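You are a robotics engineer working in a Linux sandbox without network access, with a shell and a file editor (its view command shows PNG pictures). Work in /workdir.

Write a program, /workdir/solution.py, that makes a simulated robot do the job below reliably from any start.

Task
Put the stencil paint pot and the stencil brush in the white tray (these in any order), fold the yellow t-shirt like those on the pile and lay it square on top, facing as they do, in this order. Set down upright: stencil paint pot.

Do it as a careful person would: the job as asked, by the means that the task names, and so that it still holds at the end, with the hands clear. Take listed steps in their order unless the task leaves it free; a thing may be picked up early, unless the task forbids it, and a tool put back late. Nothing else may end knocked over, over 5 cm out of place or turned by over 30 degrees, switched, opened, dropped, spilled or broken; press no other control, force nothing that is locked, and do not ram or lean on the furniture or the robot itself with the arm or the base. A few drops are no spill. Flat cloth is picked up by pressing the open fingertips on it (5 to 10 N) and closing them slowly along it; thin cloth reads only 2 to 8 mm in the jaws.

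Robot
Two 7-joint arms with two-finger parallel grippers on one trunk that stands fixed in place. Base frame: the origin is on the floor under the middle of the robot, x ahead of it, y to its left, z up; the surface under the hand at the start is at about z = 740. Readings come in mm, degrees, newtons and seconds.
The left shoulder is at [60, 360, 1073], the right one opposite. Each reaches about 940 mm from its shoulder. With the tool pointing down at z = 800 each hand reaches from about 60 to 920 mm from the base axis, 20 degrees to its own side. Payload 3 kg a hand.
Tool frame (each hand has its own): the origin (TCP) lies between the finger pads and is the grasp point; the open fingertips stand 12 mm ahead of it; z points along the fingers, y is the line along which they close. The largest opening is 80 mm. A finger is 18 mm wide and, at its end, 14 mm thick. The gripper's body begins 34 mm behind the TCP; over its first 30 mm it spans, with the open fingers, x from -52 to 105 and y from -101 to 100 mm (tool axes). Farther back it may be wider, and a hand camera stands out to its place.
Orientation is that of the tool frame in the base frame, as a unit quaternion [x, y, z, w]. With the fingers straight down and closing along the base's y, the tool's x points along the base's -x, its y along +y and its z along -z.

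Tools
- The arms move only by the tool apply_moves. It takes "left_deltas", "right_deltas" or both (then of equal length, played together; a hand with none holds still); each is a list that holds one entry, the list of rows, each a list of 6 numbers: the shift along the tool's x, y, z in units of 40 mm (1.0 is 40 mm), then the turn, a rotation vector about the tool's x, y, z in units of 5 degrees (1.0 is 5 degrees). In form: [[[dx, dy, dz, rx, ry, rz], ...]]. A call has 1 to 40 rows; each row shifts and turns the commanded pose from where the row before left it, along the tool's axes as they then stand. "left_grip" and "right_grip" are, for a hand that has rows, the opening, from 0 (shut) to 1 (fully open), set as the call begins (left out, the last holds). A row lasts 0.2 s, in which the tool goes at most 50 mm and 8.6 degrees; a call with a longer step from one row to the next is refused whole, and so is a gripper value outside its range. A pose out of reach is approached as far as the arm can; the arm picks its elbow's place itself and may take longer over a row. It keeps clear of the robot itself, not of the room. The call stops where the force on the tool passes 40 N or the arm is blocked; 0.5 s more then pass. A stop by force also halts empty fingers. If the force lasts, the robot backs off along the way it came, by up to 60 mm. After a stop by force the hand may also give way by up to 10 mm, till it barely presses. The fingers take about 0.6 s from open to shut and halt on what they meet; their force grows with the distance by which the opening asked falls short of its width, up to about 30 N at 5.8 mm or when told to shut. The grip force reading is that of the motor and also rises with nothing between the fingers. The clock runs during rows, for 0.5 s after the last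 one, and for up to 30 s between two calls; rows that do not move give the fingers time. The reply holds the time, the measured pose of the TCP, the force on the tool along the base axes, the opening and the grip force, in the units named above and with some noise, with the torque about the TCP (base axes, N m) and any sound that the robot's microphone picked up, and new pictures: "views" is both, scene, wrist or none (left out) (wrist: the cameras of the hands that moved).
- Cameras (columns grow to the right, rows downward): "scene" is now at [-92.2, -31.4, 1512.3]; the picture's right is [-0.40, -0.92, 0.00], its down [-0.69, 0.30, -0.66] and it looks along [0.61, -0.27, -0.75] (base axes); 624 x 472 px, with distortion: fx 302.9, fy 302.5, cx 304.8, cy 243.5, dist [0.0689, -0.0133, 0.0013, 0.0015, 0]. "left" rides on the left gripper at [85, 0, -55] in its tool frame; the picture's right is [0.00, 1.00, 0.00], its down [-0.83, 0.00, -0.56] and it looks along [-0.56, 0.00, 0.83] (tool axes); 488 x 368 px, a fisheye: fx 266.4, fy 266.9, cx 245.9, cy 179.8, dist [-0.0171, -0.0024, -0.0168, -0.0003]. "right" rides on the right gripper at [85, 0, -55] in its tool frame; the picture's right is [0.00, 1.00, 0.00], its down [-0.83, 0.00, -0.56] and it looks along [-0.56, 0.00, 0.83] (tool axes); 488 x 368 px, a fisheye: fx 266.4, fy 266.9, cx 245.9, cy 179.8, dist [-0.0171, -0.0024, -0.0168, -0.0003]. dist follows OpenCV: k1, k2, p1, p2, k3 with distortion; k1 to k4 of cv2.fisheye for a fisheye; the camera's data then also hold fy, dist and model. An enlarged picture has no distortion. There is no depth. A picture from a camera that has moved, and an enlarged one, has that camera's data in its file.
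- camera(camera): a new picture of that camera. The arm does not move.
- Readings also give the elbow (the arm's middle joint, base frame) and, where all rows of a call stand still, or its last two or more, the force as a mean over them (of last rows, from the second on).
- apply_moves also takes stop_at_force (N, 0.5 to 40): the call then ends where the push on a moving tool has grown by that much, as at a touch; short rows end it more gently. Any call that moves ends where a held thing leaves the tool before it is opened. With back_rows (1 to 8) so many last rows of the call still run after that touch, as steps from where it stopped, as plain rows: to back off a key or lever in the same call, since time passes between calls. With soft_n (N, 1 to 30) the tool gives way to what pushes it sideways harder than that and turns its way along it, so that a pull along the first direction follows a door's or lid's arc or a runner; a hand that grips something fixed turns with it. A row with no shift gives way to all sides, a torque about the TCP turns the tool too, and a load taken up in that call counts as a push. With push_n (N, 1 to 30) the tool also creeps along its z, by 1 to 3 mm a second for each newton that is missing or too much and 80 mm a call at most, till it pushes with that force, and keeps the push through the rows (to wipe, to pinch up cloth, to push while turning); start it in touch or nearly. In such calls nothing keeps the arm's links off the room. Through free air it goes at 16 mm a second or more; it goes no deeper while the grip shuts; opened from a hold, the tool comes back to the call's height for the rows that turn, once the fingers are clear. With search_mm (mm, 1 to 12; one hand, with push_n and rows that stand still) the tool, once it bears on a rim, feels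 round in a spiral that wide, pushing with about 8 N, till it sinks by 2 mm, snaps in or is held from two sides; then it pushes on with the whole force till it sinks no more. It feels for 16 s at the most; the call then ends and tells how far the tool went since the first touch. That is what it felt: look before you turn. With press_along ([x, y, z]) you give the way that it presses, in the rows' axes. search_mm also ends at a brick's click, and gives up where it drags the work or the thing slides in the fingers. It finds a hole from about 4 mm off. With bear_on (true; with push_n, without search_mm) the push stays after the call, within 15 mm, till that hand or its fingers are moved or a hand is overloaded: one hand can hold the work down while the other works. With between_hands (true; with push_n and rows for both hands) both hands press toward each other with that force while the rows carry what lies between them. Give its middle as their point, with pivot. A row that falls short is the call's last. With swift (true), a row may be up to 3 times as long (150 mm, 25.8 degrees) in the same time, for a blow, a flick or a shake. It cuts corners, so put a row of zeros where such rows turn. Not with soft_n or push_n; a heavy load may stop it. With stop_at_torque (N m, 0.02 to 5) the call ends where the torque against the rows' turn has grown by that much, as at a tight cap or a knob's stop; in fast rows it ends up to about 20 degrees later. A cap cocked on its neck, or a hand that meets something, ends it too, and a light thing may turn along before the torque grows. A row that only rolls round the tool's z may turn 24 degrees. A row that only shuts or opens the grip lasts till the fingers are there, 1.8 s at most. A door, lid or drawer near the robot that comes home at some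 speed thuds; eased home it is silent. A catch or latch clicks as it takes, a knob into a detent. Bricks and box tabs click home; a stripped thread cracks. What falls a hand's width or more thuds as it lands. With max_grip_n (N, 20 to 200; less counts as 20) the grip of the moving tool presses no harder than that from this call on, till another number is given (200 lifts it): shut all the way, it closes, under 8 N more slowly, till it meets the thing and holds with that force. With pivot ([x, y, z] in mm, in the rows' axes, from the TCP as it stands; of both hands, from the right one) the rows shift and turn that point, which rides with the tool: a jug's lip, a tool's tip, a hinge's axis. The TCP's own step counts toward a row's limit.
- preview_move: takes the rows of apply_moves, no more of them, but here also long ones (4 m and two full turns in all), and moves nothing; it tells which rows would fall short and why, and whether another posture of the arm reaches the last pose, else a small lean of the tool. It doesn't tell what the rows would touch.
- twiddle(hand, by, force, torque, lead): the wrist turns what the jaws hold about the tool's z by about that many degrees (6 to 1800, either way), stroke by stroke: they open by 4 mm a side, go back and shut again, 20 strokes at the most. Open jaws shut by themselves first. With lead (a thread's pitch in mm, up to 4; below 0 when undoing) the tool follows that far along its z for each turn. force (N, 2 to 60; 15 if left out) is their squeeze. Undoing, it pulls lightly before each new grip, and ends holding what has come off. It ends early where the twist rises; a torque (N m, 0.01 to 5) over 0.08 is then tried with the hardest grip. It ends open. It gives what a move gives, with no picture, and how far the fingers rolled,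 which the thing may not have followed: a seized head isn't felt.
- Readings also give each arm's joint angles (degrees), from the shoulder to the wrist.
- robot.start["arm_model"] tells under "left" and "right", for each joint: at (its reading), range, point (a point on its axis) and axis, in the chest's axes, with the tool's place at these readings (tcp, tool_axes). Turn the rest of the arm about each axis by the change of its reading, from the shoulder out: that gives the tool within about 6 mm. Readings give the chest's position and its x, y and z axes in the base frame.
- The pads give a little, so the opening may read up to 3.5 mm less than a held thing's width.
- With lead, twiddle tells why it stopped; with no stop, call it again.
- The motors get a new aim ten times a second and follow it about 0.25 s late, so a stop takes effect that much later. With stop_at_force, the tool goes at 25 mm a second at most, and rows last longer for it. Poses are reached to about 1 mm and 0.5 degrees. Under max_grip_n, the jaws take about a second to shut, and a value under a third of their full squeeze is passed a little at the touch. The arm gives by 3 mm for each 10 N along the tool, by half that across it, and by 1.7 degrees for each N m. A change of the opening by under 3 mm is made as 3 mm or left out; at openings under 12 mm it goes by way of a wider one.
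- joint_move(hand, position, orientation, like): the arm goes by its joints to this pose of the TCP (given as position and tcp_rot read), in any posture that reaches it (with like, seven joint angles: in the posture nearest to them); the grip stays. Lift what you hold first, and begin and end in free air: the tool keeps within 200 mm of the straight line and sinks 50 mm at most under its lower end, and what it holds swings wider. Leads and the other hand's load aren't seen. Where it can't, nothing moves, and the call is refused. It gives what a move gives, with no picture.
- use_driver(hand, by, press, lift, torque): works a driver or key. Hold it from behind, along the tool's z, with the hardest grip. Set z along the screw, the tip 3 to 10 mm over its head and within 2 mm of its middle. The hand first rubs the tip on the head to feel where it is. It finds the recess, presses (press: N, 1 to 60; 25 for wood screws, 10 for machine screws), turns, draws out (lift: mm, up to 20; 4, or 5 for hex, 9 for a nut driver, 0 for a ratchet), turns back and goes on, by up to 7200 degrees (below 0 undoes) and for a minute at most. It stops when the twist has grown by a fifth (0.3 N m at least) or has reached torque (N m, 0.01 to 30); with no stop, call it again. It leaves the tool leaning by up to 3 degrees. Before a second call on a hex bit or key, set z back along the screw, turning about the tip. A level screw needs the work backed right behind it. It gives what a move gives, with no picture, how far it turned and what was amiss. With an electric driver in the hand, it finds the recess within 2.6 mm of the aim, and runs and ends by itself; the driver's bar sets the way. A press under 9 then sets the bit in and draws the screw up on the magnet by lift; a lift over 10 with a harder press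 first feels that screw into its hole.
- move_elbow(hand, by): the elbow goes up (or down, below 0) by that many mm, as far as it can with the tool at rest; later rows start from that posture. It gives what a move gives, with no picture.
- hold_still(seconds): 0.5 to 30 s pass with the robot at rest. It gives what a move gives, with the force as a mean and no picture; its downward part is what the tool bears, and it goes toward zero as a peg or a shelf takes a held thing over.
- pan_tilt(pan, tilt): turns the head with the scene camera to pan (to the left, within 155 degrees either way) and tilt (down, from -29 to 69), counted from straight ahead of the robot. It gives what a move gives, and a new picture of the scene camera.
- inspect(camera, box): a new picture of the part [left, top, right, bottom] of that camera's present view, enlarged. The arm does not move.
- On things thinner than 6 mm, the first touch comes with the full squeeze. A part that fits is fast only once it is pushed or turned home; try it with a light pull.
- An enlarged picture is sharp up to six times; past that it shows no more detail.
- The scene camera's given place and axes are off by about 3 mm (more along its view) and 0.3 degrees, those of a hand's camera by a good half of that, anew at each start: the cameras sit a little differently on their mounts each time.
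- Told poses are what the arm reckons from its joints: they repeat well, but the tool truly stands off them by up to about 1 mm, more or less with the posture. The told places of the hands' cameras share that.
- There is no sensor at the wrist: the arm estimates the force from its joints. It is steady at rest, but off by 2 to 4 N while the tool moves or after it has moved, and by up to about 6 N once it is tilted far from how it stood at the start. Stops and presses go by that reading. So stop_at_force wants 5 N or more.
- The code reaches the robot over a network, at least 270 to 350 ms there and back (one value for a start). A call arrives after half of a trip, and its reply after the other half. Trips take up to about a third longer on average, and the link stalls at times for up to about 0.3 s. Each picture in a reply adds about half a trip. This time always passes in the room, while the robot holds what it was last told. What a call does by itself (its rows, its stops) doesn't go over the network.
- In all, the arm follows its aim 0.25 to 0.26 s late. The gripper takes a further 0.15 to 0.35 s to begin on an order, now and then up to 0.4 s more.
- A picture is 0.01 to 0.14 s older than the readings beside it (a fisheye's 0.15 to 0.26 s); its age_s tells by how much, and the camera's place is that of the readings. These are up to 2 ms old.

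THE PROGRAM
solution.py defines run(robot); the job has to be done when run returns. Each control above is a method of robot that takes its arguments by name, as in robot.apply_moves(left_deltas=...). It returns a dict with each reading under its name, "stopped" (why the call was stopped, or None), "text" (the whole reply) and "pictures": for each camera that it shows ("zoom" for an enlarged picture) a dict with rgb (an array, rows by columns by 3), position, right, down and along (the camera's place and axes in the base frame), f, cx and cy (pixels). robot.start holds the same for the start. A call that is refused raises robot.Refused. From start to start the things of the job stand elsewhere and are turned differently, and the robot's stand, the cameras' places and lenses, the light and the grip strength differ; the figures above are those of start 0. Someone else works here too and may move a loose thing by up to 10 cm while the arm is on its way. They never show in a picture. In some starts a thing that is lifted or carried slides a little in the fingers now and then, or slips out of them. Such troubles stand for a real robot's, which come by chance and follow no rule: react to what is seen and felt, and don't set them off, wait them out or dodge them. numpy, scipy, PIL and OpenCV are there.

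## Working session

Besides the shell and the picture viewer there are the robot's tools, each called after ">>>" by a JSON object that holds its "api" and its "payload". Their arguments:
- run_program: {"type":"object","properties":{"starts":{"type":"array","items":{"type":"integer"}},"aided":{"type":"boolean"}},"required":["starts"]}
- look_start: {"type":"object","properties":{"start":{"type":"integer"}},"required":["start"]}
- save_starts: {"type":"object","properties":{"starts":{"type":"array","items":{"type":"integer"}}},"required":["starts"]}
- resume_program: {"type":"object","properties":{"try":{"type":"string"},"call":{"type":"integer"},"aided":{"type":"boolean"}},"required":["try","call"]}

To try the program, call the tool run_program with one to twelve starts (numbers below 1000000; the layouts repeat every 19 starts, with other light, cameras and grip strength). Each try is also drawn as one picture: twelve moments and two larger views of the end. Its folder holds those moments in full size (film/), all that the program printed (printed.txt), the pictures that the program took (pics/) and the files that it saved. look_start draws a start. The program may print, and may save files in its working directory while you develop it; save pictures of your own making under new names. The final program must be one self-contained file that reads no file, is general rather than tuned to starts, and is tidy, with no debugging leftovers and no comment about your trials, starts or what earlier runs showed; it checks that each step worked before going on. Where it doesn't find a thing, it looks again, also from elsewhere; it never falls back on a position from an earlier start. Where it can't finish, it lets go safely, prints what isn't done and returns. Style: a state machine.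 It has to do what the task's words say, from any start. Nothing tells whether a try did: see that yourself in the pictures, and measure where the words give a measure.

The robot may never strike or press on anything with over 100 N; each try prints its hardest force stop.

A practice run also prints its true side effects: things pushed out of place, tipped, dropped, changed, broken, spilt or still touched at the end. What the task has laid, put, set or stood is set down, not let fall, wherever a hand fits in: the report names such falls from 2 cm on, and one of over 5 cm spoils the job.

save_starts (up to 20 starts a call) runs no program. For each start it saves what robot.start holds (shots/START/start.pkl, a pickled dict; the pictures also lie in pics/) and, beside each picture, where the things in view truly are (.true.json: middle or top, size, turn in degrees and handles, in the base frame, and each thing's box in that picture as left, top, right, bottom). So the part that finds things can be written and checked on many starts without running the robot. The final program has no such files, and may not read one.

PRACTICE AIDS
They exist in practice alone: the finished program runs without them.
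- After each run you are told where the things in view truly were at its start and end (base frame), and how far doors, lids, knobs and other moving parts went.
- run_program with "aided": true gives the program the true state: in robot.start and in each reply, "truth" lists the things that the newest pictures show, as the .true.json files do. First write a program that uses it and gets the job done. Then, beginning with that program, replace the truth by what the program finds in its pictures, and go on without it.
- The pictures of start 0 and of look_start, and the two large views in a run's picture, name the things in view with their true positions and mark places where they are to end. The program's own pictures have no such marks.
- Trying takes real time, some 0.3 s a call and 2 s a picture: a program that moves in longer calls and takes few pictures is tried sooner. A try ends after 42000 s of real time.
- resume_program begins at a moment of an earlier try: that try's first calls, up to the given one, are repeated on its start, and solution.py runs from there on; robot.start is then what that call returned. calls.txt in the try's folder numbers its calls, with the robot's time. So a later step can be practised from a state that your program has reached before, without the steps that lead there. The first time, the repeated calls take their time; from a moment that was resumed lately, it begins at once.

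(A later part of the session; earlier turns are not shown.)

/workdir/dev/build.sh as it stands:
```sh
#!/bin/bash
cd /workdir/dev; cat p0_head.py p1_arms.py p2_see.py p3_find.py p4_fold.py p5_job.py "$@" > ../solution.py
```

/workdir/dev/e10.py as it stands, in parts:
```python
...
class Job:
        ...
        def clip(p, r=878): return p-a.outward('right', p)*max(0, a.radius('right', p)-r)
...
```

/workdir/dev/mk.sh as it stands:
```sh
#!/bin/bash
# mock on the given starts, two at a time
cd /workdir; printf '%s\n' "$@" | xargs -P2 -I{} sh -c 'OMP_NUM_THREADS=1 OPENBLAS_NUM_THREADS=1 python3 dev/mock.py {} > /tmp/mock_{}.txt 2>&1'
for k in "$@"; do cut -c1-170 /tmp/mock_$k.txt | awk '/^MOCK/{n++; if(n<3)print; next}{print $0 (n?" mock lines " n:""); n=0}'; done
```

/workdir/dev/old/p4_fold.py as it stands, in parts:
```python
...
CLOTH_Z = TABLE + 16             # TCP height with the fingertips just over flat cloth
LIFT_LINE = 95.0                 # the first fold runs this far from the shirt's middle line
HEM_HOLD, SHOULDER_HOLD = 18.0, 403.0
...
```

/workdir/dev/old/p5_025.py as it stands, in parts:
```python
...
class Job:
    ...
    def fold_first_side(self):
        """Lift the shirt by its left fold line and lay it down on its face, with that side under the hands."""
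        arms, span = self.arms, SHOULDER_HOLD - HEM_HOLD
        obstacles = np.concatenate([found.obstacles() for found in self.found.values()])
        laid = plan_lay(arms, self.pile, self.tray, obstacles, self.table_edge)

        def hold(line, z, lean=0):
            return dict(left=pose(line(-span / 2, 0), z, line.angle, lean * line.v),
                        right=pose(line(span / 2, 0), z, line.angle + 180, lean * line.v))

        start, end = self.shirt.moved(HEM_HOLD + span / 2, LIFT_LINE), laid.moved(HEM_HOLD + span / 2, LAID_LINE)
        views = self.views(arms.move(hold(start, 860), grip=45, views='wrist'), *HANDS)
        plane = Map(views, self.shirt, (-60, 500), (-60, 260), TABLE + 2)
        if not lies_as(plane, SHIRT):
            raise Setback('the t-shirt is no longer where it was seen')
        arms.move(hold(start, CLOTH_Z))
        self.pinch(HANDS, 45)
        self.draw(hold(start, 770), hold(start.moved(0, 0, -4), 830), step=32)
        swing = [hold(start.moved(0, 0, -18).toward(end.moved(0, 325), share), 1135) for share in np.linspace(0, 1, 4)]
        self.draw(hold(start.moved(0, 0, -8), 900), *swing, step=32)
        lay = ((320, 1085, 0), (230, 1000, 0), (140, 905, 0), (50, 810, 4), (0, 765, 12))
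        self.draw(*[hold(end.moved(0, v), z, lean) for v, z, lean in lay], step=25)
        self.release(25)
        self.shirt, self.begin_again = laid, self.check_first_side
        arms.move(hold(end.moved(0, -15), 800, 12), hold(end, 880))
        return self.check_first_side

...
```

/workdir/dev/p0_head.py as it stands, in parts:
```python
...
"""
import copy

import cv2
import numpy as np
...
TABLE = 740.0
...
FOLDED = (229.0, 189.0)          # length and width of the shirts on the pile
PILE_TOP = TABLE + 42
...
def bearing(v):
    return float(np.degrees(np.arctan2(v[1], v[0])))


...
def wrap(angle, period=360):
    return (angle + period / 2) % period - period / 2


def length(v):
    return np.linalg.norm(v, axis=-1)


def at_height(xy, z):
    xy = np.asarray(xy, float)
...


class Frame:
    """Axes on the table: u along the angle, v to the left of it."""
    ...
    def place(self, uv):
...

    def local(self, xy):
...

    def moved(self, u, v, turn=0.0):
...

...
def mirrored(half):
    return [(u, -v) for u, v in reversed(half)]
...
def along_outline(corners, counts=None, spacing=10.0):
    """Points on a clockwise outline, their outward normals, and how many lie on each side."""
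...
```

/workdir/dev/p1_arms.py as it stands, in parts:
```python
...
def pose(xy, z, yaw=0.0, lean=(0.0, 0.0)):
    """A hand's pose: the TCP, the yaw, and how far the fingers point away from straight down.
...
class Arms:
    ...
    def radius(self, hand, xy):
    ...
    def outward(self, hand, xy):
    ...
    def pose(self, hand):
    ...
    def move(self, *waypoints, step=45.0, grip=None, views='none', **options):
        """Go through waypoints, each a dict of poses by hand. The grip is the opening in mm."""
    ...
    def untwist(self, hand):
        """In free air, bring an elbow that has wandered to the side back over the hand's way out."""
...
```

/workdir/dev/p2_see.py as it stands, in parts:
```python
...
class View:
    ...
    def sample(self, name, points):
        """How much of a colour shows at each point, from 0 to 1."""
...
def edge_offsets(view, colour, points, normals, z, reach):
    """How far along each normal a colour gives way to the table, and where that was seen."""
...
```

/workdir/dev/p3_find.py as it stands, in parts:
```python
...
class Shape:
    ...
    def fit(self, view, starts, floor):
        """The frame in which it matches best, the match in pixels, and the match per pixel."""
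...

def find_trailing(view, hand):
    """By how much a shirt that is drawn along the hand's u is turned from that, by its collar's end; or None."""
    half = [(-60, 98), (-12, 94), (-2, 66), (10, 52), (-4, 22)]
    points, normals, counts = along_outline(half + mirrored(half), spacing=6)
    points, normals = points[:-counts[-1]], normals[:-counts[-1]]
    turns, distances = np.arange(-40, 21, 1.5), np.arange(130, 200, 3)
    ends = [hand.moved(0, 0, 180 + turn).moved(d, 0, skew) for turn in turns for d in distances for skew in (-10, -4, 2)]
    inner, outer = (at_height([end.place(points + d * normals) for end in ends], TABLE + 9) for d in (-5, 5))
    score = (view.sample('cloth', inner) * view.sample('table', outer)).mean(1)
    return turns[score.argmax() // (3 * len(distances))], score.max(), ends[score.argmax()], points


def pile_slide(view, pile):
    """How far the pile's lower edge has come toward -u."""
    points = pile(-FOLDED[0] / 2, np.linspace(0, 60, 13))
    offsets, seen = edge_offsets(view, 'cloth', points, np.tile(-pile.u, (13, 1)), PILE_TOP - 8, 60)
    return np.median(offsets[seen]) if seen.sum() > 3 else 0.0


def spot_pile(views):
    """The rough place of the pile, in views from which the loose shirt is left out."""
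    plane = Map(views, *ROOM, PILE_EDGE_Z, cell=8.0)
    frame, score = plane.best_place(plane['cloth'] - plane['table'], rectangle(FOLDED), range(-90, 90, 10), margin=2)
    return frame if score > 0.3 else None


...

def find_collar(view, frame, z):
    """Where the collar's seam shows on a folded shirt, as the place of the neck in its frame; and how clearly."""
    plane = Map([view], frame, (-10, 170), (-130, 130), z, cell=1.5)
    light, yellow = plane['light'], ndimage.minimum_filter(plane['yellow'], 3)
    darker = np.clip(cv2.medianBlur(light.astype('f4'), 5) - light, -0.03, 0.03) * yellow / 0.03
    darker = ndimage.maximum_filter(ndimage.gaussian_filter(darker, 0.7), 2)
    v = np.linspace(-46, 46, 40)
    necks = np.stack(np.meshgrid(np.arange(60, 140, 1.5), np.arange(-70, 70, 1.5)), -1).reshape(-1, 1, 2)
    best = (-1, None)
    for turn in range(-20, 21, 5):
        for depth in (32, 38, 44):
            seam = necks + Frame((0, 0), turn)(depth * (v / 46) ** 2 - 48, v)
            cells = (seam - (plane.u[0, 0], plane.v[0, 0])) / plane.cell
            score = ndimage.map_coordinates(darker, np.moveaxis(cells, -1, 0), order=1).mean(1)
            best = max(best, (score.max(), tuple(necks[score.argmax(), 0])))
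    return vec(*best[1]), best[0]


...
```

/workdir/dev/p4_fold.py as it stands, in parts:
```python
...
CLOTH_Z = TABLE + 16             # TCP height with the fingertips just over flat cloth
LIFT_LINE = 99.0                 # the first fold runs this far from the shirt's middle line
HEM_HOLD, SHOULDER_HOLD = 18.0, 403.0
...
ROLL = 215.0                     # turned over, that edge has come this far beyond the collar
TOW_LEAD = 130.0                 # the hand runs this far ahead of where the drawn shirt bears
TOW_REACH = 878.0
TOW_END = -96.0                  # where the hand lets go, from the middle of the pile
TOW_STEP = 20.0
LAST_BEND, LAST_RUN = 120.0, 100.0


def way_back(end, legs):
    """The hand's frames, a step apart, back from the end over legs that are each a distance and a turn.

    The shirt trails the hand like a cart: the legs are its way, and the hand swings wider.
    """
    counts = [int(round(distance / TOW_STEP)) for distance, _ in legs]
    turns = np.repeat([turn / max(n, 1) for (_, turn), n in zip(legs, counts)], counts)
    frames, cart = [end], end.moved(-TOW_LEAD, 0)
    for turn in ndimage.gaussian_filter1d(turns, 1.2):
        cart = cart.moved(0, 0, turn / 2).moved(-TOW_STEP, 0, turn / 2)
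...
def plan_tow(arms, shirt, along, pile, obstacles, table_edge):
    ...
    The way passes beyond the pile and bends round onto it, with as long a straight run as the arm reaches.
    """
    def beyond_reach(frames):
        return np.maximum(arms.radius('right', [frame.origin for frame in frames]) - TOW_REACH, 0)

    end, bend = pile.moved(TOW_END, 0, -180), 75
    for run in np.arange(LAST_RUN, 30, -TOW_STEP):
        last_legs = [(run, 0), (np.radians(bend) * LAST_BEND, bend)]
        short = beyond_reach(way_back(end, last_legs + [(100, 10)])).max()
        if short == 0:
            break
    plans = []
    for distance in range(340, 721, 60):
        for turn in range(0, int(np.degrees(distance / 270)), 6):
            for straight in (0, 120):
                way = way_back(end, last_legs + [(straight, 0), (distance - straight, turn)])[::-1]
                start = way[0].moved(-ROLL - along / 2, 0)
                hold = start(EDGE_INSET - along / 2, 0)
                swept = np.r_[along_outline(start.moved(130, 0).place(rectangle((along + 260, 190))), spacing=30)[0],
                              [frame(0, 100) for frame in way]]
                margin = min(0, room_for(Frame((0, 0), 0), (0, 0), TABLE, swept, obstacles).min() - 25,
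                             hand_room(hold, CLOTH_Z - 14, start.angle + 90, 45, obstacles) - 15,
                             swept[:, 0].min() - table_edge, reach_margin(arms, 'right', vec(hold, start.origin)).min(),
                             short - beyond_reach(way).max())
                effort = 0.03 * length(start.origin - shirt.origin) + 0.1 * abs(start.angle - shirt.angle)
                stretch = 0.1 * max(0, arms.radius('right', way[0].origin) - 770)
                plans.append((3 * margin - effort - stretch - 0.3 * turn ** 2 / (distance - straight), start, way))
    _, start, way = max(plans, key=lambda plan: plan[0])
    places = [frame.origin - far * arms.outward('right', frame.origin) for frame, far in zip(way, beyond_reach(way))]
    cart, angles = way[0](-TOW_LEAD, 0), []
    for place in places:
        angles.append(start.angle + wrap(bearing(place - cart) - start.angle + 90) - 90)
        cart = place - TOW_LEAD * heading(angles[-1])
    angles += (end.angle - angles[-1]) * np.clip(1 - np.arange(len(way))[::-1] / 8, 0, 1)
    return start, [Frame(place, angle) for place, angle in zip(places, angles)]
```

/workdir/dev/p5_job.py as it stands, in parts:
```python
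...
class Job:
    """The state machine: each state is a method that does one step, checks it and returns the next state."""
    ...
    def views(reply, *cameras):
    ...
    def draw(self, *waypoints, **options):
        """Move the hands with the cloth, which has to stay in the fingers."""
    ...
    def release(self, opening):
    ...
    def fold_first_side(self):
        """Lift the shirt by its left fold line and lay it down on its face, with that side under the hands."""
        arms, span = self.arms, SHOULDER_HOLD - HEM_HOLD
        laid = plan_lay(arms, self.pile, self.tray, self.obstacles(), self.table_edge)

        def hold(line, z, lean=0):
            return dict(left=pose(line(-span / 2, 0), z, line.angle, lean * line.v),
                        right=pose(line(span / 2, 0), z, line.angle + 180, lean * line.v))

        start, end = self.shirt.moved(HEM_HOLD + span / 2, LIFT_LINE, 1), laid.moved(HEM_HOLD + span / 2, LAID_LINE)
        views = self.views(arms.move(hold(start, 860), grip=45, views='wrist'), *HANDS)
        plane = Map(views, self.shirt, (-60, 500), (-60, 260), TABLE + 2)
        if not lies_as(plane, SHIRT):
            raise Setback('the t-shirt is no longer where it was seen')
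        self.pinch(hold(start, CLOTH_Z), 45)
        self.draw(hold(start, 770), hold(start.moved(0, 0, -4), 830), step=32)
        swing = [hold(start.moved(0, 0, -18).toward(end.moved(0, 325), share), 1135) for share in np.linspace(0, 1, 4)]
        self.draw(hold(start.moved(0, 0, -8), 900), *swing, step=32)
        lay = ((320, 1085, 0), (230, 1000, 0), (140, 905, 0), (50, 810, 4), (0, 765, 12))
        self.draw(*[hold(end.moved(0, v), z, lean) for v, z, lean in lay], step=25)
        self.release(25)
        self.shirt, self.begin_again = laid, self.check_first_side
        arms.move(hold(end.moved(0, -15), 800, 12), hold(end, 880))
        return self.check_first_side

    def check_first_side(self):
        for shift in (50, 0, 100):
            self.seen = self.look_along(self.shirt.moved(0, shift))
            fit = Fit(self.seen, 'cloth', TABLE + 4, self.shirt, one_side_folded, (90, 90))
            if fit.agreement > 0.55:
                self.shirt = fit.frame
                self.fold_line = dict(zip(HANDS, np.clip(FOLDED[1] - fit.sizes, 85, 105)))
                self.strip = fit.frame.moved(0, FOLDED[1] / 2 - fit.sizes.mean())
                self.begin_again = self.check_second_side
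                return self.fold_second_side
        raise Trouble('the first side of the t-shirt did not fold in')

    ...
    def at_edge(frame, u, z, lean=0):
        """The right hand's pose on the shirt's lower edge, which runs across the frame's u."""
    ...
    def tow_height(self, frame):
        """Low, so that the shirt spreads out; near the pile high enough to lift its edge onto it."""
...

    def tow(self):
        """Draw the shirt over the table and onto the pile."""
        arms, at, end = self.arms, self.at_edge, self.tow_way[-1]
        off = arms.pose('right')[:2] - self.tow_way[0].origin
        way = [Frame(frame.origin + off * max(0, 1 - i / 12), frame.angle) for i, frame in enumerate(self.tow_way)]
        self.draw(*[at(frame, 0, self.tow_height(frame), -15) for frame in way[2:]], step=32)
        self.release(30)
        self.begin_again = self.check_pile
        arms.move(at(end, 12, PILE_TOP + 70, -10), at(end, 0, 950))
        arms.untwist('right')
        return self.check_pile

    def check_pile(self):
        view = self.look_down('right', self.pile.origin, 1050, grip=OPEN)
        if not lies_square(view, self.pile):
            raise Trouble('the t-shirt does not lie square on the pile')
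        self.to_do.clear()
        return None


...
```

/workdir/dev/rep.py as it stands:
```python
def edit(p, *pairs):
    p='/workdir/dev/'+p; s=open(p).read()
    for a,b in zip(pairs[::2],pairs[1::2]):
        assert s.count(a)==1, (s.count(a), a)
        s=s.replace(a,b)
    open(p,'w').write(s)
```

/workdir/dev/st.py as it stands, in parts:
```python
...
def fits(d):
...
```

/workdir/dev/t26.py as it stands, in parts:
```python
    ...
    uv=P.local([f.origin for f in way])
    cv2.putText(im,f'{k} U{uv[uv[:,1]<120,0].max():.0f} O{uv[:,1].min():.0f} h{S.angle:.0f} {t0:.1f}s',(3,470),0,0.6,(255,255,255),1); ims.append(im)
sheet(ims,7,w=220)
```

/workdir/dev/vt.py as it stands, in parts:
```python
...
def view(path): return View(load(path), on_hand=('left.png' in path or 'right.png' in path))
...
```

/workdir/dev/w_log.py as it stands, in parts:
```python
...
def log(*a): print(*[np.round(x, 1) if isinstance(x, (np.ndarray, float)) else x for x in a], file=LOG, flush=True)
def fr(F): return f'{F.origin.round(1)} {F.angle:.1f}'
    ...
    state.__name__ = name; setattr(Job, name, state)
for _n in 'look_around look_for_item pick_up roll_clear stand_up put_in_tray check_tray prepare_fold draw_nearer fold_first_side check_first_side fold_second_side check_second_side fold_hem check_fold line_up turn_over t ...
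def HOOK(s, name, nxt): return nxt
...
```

View /tmp/m.png

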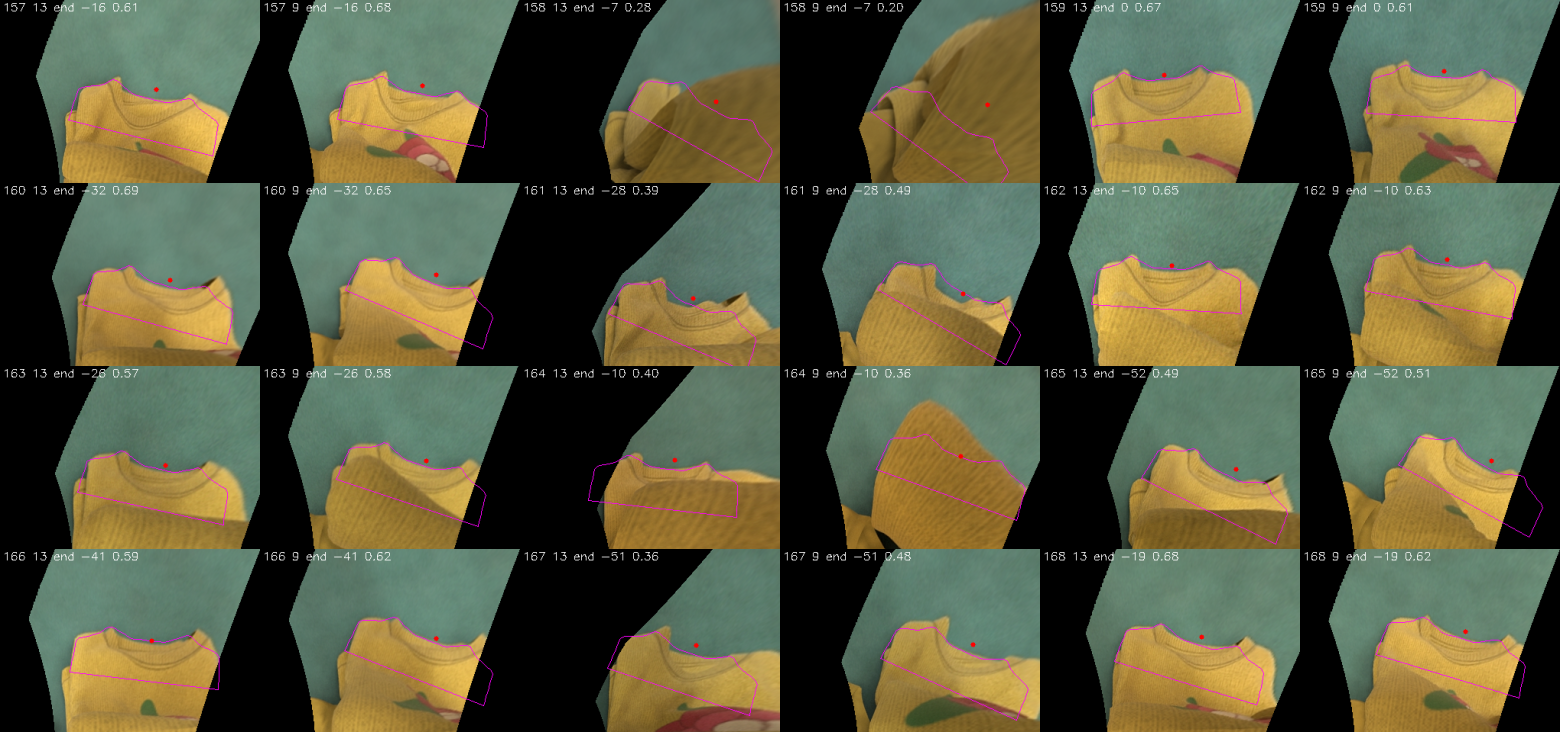

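```bash
cd /workdir/dev; cat > t42.py <<'EOF'
from st import *
from scipy.interpolate import CubicSpline
import sys
D=[]
for d in sorted(glob.glob(f'/workdir/runs/{sys.argv[1]}_start*')):
    k=d[-3:]; P=sorted(glob.glob(d+'/pics/*_right.png'))
    Ls=open(d+'/log.txt').read().split('\n'); F=fits(d)['pile']
    N=[(l.split()[1],[float(x) for x in re.findall(r'-?\d+\.?\d*',l.split('hand')[1])]) for l in Ls if l.startswith('NECK')]
    N=[(int(a),b) for a,b in N if a.isdigit()]
    m=[N[j][1][3]+find_trailing(view(P[-7:-1][j]),F.moved(*N[j][1][:2],N[j][1][3]))[0] for j in (1,2)]
    if k!='158': D.append((k,N,m))
def sim(N,L,th,i0,i1):
    s=-np.array([a for a,_ in N],float); H=CubicSpline(s,[b[:2] for _,b in N])
    P=H(np.linspace(s[i0],s[i1],200))
    for p,q in zip(P,P[1:]): th+=np.degrees(length(q-p)*np.sin(np.radians(bearing(q-p)-th))/L)
    return th
for L in (70,85,100,115):
  for j in (1,2):
    X=[];Y=[]
    for k,N,m in D:
        mod=sim(N,L,N[0][1][3],0,j); X.append([1,3.4*(sim(N,L,N[0][1][3],0,5)+180),m[j-1]-mod]); Y.append(N[-1][1][7])
    X=np.array(X);Y=np.array(Y); c=np.linalg.lstsq(X,Y,rcond=None)[0]
    print(L,j,'pred',X[:,1].round(),'innov',X[:,2].round(),'coef',c.round(2),'res',(Y-X@c).round(),'rms %.1f'%(Y-X@c).std())
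print([k for k,_,_ in D],Y)
EOF
python3 t42.py 027
```

```text
70 1 pred [-23. -22. -10. -20. -12. -20. -10. -34. -10. -34. -11.] innov [ 25.  24.   4.  -6.  14.   6.   2. -11.   5. -11.   8.] coef [-23.27   0.42   0.98] res [ -8.   9.  -9.  10.   5.   0.  15.  -3. -18.  -2.   1.] rms 9.2
70 2 pred [-23. -22. -10. -20. -12. -20. -10. -34. -10. -34. -11.] innov [17. 20.  0. -1.  9. 10. -7. -2. -1. -9.  5.] coef [-13.85   0.87   1.12] res [ -2.  11. -10.   5.   4.  -6.  21.  -6. -16.   2.  -2.] rms 9.7
85 1 pred [-23. -22.  -8. -21.  -9. -20.  -7. -31.  -8. -30.  -9.] innov [ 22.  20.   0. -10.  11.   1.  -1. -14.   2. -14.   5.] coef [-20.74   0.42   1.  ] res [ -8.  10.  -8.  12.   4.   2.  15.  -5. -18.  -3.   1.] rms 9.5
85 2 pred [-23. -22.  -8. -21.  -9. -20.  -7. -31.  -8. -30.  -9.] innov [ 13.  15.  -4.  -7.   4.   5. -12.  -7.  -6. -13.   1.] coef [-9.67  0.87  1.2 ] res [ -3.  11. -10.   8.   3.  -5.  20.  -7. -16.   1.  -2.] rms 9.8
100 1 pred [-21. -19.  -4. -18.  -4. -17.   0. -24.  -3. -23.  -4.] innov [ 19.  16.  -3. -13.   8.  -2.  -4. -16.  -1. -16.   1.] coef [-19.87   0.4    1.04] res [ -8.  11.  -7.  13.   3.   4.  14.  -6. -19.  -5.   1.] rms 9.7
100 2 pred [-21. -19.  -4. -18.  -4. -17.   0. -24.  -3. -23.  -4.] innov [  9.  10.  -9. -12.  -0.  -0. -17. -11. -11. -17.  -4.] coef [-7.56  0.88  1.32] res [ -3.  11.  -9.  10.   1.  -3.  20.  -9. -16.   0.  -3.] rms 9.9
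115 1 pred [-17. -13.   3. -12.   3. -11.   9. -15.   4. -14.   3.] innov [ 16.  13.  -7. -16.   6.  -6.  -7. -18.  -3. -18.  -2.] coef [-19.8    0.36   1.09] res [ -8.  11.  -6.  14.   1.   4.  14.  -7. -19.  -6.   2.] rms 9.9
115 2 pred [-17. -13.   3. -12.   3. -11.   9. -15.   4. -14.   3.] innov [  6.   5. -14. -16.  -4.  -5. -21. -15. -15. -21.  -8.] coef [-6.94  0.88  1.44] res [ -3.  11.  -8.  13.   0.  -2.  19. -11. -16.  -1.  -3.] rms 10.1
['157', '159', '160', '161', '162', '163', '164', '165', '166', '167', '168'] [-16.4   0.  -32.  -27.9 -10.1 -25.7 -10.3 -51.9 -40.7 -50.7 -19.3]
```

```bash
cd /workdir/dev; python3 - <<'EOF'
from rep import edit
s=open('p3_find.py').read()
i=s.index('def find_trailing'); j=s.index('def spot_pile')
s=s[:i]+s[j:]
s=s.replace('''def find_collar(view, frame, z):''','''def find_trailing(view, hand):
    """How far a shirt that is drawn along the hand's u is turned from it, by its collar's end; or None."""
    half = [(-60, 98), (-12, 94), (-2, 66), (10, 52), (-4, 22)]
    points, normals, counts = along_outline(half + mirrored(half), spacing=6)
    points, normals = points[:-counts[-1]], normals[:-counts[-1]]
    guesses = list(itertools.product(np.arange(-40, 21, 1.5), np.arange(130, 200, 3), (-10, -4, 2)))
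    ends = [hand.moved(0, 0, 180 + turn).moved(distance, 0, skew) for turn, distance, skew in guesses]
    inner, outer = (at_height([end.place(points + d * normals) for end in ends], TABLE + 9) for d in (-5, 5))
    score = (view.sample('cloth', inner) * view.sample('table', outer)).mean(1)
    return guesses[score.argmax()][0] if score.max() > 0.42 else None


def pile_slide(view, pile):
    """How far the pile's lower edge has come out of its frame."""
    points = pile(-FOLDED[0] / 2, np.linspace(0, 60, 13))
    offsets, seen = edge_offsets(view, 'cloth', points, np.tile(-pile.u, (len(points), 1)), PILE_TOP - 8, 60)
    return np.median(offsets[seen]) if seen.sum() > 3 else 0.0


def find_collar(view, frame, z):''')
open('p3_find.py','w').write(s)
edit('p0_head.py','import copy\n','import copy\nimport itertools\n')
edit('p4_fold.py','LIFT_LINE = 99.0','LIFT_LINE = 95.0')
edit('p4_fold.py','TOW_LEAD = 130.0','TOW_LEAD = 100.0')
edit('p4_fold.py','''LAST_BEND, LAST_RUN = 120.0, 100.0
''','''LAST_BEND, LAST_RUN = 120.0, 100.0
SWERVE = (0.3, 0.7, 1.0, 0.9, 0.65, 0.35, 0.12, 0.0, 0.0)      # of the last steps, to swing the collar's end aside


def beyond_reach(arms, frames):
    return np.maximum(arms.radius('right', [frame.origin for frame in frames]) - TOW_REACH, 0)


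def drawn_in(arms, frames):
    return [Frame(frame.origin - far * arms.outward('right', frame.origin), frame.angle)
            for frame, far in zip(frames, beyond_reach(arms, frames))]
''')
edit('p4_fold.py','''    def beyond_reach(frames):
        return np.maximum(arms.radius('right', [frame.origin for frame in frames]) - TOW_REACH, 0)

''','')
edit('p4_fold.py','short = beyond_reach(way_back','short = beyond_reach(arms, way_back')
edit('p4_fold.py','short - beyond_reach(way).max())','short - beyond_reach(arms, way).max())')
s=open('p4_fold.py').read()
i=s.index("    places = [frame.origin - far * arms.outward")
s=s[:i]+'''    cart, way = way[0](-TOW_LEAD, 0), drawn_in(arms, way)
    for frame in way:
        frame.turn_to(start.angle + wrap(bearing(frame.origin - cart) - start.angle + 90) - 90)
    return start, way
'''
s=s[:i]+'''    cart, trailed = way[0](-TOW_LEAD, 0), []
    for frame in drawn_in(arms, way):
        trailed.append(Frame(frame.origin, start.angle + wrap(bearing(frame.origin - cart) - start.angle + 90) - 90))
        cart = trailed[-1](-TOW_LEAD, 0)
    return start, trailed


def steer(arms, way, pile, turn):
    """The last steps of a way, swerving so that a shirt which trails the hand with that turn ends square."""
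    askew = wrap(way[-1].angle - pile.angle + 180)
    aside = np.clip(-2.9 * askew - (0 if turn is None else 1.5 * (turn + 3)), -30, 35)
    shares = np.linspace(0, 1, len(way))
    return drawn_in(arms, [Frame(frame.origin + swerve * aside * pile.v, frame.angle - share * askew)
                           for frame, swerve, share in zip(way, SWERVE, shares)])
'''
open('p4_fold.py','w').write(s)
edit('p5_job.py','LIFT_LINE, 1), laid','LIFT_LINE), laid')
edit('p5_job.py','np.clip(FOLDED[1] - fit.sizes, 85, 105)))','np.clip(FOLDED[1] - fit.sizes, 85, 105) + (0, 3)))')
s=open('p5_job.py').read()
i=s.index("    def tow(self):"); j=s.index("    def check_pile")
s=s[:i]+'''    def tow_along(self, frames):
        """Draw the shirt through frames; the hand's view from the last."""
        poses = [self.at_edge(frame, -self.lift / 4, self.tow_height(frame) + self.lift, -15) for frame in frames]
        return self.views(self.draw(*poses, step=32, views='wrist'), 'right')[0]

    def tow(self):
        """Draw the shirt over the table, see how it trails, and steer it over the pile's far edge."""
        off = self.arms.pose('right')[:2] - self.tow_way[0].origin
        way = [Frame(frame.origin + off * max(0, 1 - i / 12), frame.angle) for i, frame in enumerate(self.tow_way)]
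        way, last = way[2:-len(SWERVE)], way[-len(SWERVE):]
        self.lift = 0
        last = steer(self.arms, last, self.pile, find_trailing(self.tow_along(way), way[-1]))
        self.tow_along(last[:3])
        self.tow_way = last[3:]
        return self.draw_on

    def draw_on(self):
        """Draw the shirt a little farther. A pile that slides along is followed, with less weight on it."""
        stretch, self.tow_way = self.tow_way[:2], self.tow_way[2:]
        slid = pile_slide(self.tow_along(stretch), self.pile)
        if slid > 6:
            self.pile, self.lift = self.pile.moved(-slid, 0), min(self.lift + 30, 75)
            self.tow_way = [frame.moved(slid, 0) for frame in stretch[-1:] + self.tow_way]
        return self.draw_on if self.tow_way else self.lay_down

    def lay_down(self):
        arms, at = self.arms, self.at_edge
        end = Frame(self.pile(TOW_END, 0), self.tow_start.angle + wrap(self.pile.angle - self.tow_start.angle) - 180)
        self.draw(at(end, 0, PILE_TOP + 30, -15), step=15)
        self.release(30)
        self.begin_again = self.check_pile
        arms.move(at(end, 12, PILE_TOP + 70, -10), at(end, 0, 950))
        arms.untwist('right')
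        return self.check_pile

'''+s[j:]
open('p5_job.py','w').write(s)
edit('w_log.py','turn_over tow check_pile','turn_over tow draw_on lay_down check_pile')
EOF
cat > x3.py <<'EOF'
PROVOKE = START in (159, 168)
HIGH = START % 2 and not PROVOKE
def neck(s, tag):
    t = TRUTH['yellow t-shirt']; p = s.arms.pose('right')
    log('NECK', tag, 'hand', s.pile.local(p[:2]), p[2], wrap(p[3]-90-s.pile.angle+90)-90, 'centre', s.pile.local(t['centre'][:2]), 'neck', s.pile.local(t['neck'][:2]), t['neck'][2], 'top', t['top_z'])
_along = Job.tow_along
def x_along(s, frames):
    v = _along(s, frames); s.nn = getattr(s, 'nn', 0)+1; neck(s, s.nn); return v
Job.tow_along = x_along
_height = Job.tow_height
def x_height(s, f):
    z = _height(s, f); to_end = length(f.origin - s.pile(TOW_END, 0))
    if HIGH: z += np.interp(to_end, [0, 30, 70, 110, 170], [0, 7, 24, 17, 0])
    return max(z, TABLE+70) if PROVOKE else z
Job.tow_height = x_height
_steer = steer
def steer(arms, way, pile, turn):
    w = _steer(arms, way, pile, turn); log('STEER turn', turn, 'askew', wrap(way[-1].angle - pile.angle + 180), 'aside', (w[2].origin-way[2].origin) @ pile.v, 'high', HIGH); return w
_slide = pile_slide
def pile_slide(v, p): x = _slide(v, p); log('SLID', x); return x
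_collar = find_collar
def find_collar(*a): x = _collar(*a); log('COLLAR', *x); return x
def HOOK(s, name, nxt):
    if name == 'turn_over': neck(s, 'roll')
    if name == 'lay_down': log('pile', fr(s.pile))
    if name == 'check_pile': neck(s, 'end')
    return nxt
EOF
cat >> t26.py <<'EOF'
EOF
sed -i 's|h{S.angle:.0f} {t0:.1f}s|h{S.angle:.0f} a{wrap(way[-1].angle-P.angle+180):.1f}|' t26.py; rm -f /tmp/m.png; python3 t26.py; ./build.sh w_log.py x3.py; ./mk.sh 168 169 174 177 171 187; grep -E "^(NECK|STEER|SLID)" /tmp/mock/x_start177/log.txt; tail -22 /tmp/mock/x_start169/log.txt | cut -c1-150
```

```text
Stopping: the t-shirt does not lie square on the pile
Not done: lay the t-shirt square on the pile
start 168 calls 96 t 199 elbow y (383, 96, 1399) z (1089, 85, 'right')
Stopping: the t-shirt does not lie square on the pile
Not done: lay the t-shirt square on the pile
start 169 calls 95 t 198 elbow y (387, 95, 1398) z (1101, 84, 'right')
Stopping: the t-shirt does not lie square on the pile
Not done: lay the t-shirt square on the pile
start 174 calls 93 t 200 elbow y (359, 93, 1399) z (1077, 82, 'right')
Stopping: the t-shirt does not lie square on the pile
Not done: lay the t-shirt square on the pile
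start 177 calls 95 t 201 elbow y (406, 95, 1396) z (1077, 84, 'right')
Stopping: the t-shirt does not lie square on the pile
Not done: lay the t-shirt square on the pile
start 171 calls 89 t 189 elbow y (390, 89, 1398) z (1082, 79, 'right')
Stopping: the t-shirt does not lie square on the pile
Not done: lay the t-shirt square on the pile
start 187 calls 96 t 199 elbow y (383, 96, 1399) z (1088, 85, 'right')
NECK roll hand [-67.1 597.2] 820.0 -8.7 centre [-143.1  439.1] neck [ 51.4 499. ] 742.0 top 748.0
NECK 1 hand [ 95.3 -11. ] 847.0 -99.7 centre [-143.1  439.1] neck [ 51.4 499. ] 742.0 top 748.0
STEER turn None askew 7.8 aside -22.6 high True
NECK 2 hand [ 39.  -55.9] 853.8 -126.8 centre [-143.1  439.1] neck [ 51.4 499. ] 742.0 top 748.0
NECK 3 hand [-11.4 -38.5] 860.9 -151.2 centre [-143.1  439.1] neck [ 51.4 499. ] 742.0 top 748.0
SLID -4.0
NECK 4 hand [-55.7  -8.9] 841.3 -170.9 centre [-143.1  439.1] neck [ 51.4 499. ] 742.0 top 748.0
SLID -3.0
NECK 5 hand [-96.1   0. ] 812.0 -180.0 centre [-143.1  439.1] neck [ 51.4 499. ] 742.0 top 748.0
SLID 0.0
SLID -6.0
STATE draw_on
   87 apply t 185.2 w4 | r 631 -674 840 -71 14 5 F0.0 gap 4.0 q [-18  34 -13  36  31] el [-450 1291]  right
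NECK 4 hand [-56.   -0.6] 840.5 -178.9 centre [119.4 377.7] neck [318.3 336.3] 742.0 top 748.0
SLID -4.0
STATE draw_on
   88 apply t 186.8 w4 | r 593 -686 812 -72 14 5 F0.0 gap 4.0 q [-21  34 -11  40  27] el [-461 1290]  right
NECK 5 hand [-96.1   0. ] 812.0 -180.0 centre [119.4 377.7] neck [318.3 336.3] 742.0 top 748.0
SLID 0.0
STATE lay_down
   89 apply t 187.8 w4 | r 593 -686 812 -72 14 5 F0.0 gap 4.0 q [-21  34 -11  40  27] el [-461 1290] 
   90 apply t 188.8 w4 | r 593 -686 812 -72 14 5 F0.0 gap 30.0 q [-21  34 -11  40  27] el [-461 1290] 
   91 apply t 190.4 w4 | r 593 -686 950 -72 0 -0 F0.0 gap 30.0 q [ -6  23 -27  13  51] el [-419 1335] 
   92 joint t 192.4 w4 | r 593 -686 950 -72 0 -0 F0.0 gap 30.0 q [-31  21   0   0  50] el [-458 1340] 
pile [ 684.  -656.1] 18.0
STATE check_pile
   93 apply t 196.0 w5 | r 644 -670 1050 20 0 0 F0.0 gap 80.0 q [-39  21  13  -5  66] el [-465 1338]  right
COLLAR [129.   69.5] 0.0
RAISED Trouble('the t-shirt does not lie square on the pile')
TRUTH {'name': 'yellow t-shirt', 'centre': [np.float64(690.6891144624602), np.float64(-653.9405339181029), 790], 'corners': [[433.0, -120.0, 742.0], [
   94 apply t 197.4 w5 | l 520 330 1050 -85 -0 -20 F0.0 gap 16.0 q [ 19 -14 -21  18  58] el [ 387 1398] | r 644 -670 1050 20 0 0 F0.0 gap 80.0 q [-39 
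   95 apply t 198.4 w5 | l 520 330 1050 -85 -0 -20 F0.0 gap 16.0 q [ 19 -14 -21  18  58] el [ 387 1398] | r 644 -670 1050 20 0 0 F0.0 gap 80.0 q [-39 
```

View /tmp/m.png

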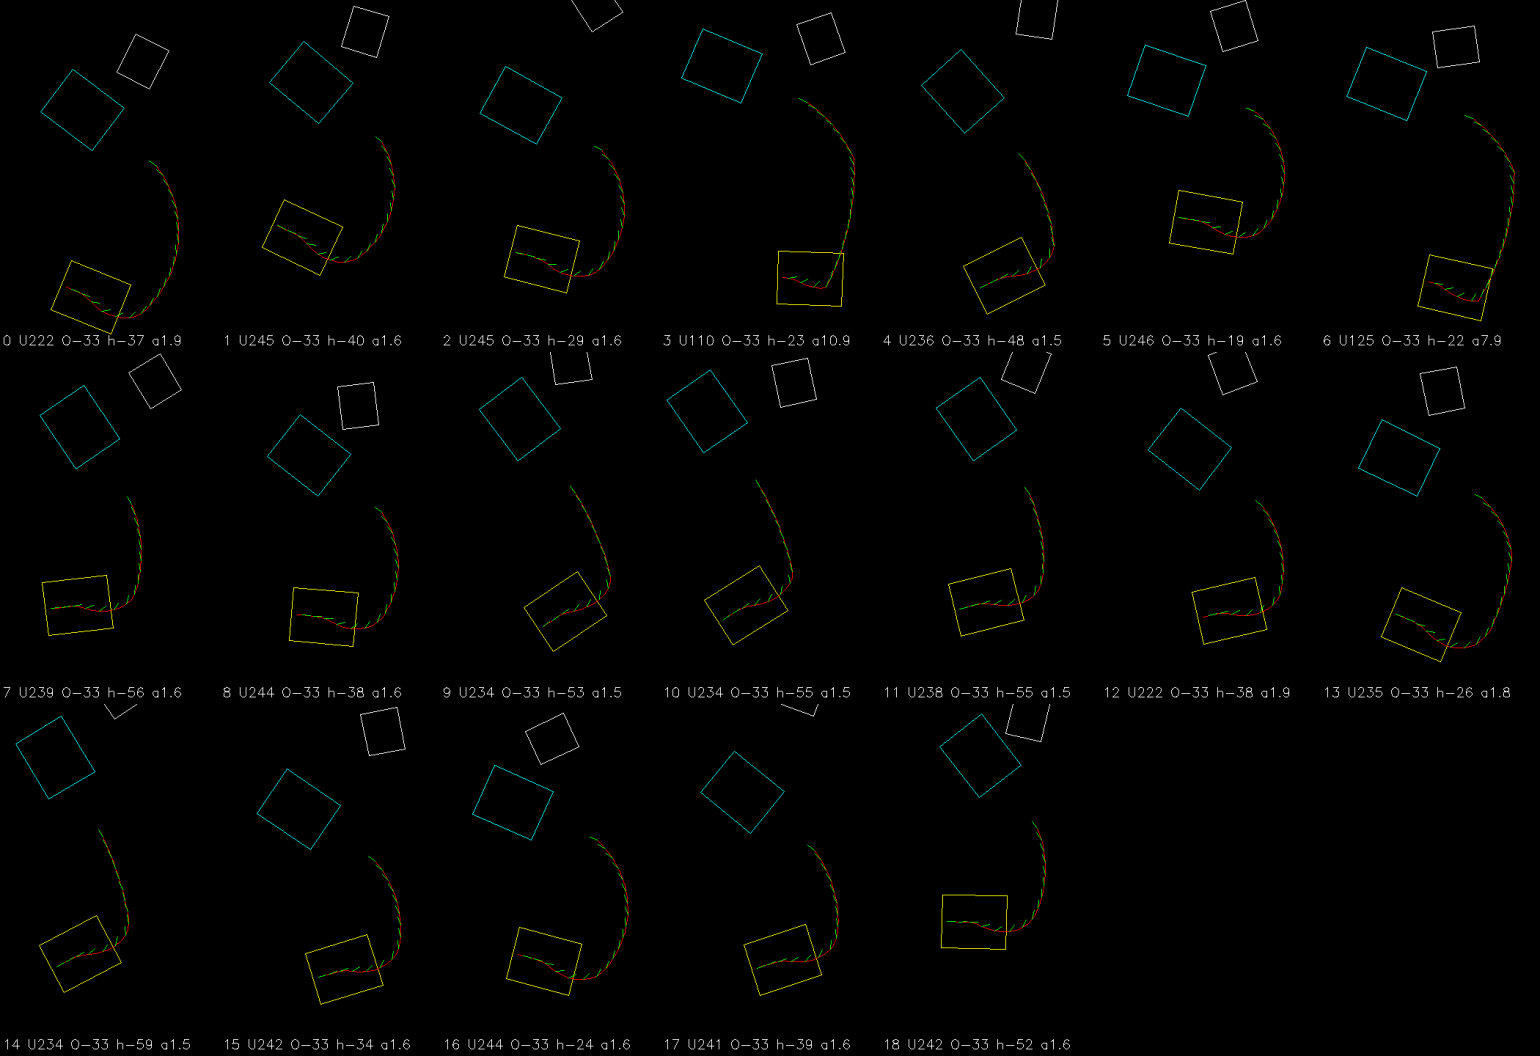

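```bash
cd /workdir/dev; python3 - <<'EOF'
from rep import edit
edit('p4_fold.py','-2.9 * askew - (0 if turn is None else 1.5 * (turn + 3))','-2.9 * askew - 1.5 * (-3 if turn is None else turn)')
EOF
./build.sh w_log.py x3.py; ./mk.sh 159 170 172 173 175 176 | grep -v -E "^(Stopping|Not done)"
```

```text
start 159 calls 90 t 188 elbow y (425, 90, 1393) z (1106, 30, 'right')
start 170 calls 95 t 197 elbow y (430, 95, 1392) z (1099, 84, 'right')
start 172 calls 95 t 196 elbow y (404, 95, 1397) z (1097, 84, 'right')
start 173 calls 95 t 197 elbow y (382, 95, 1399) z (1092, 84, 'right')
start 175 calls 92 t 190 elbow y (384, 92, 1399) z (1105, 82, 'right')
start 176 calls 92 t 190 elbow y (385, 92, 1399) z (1090, 82, 'right')
```

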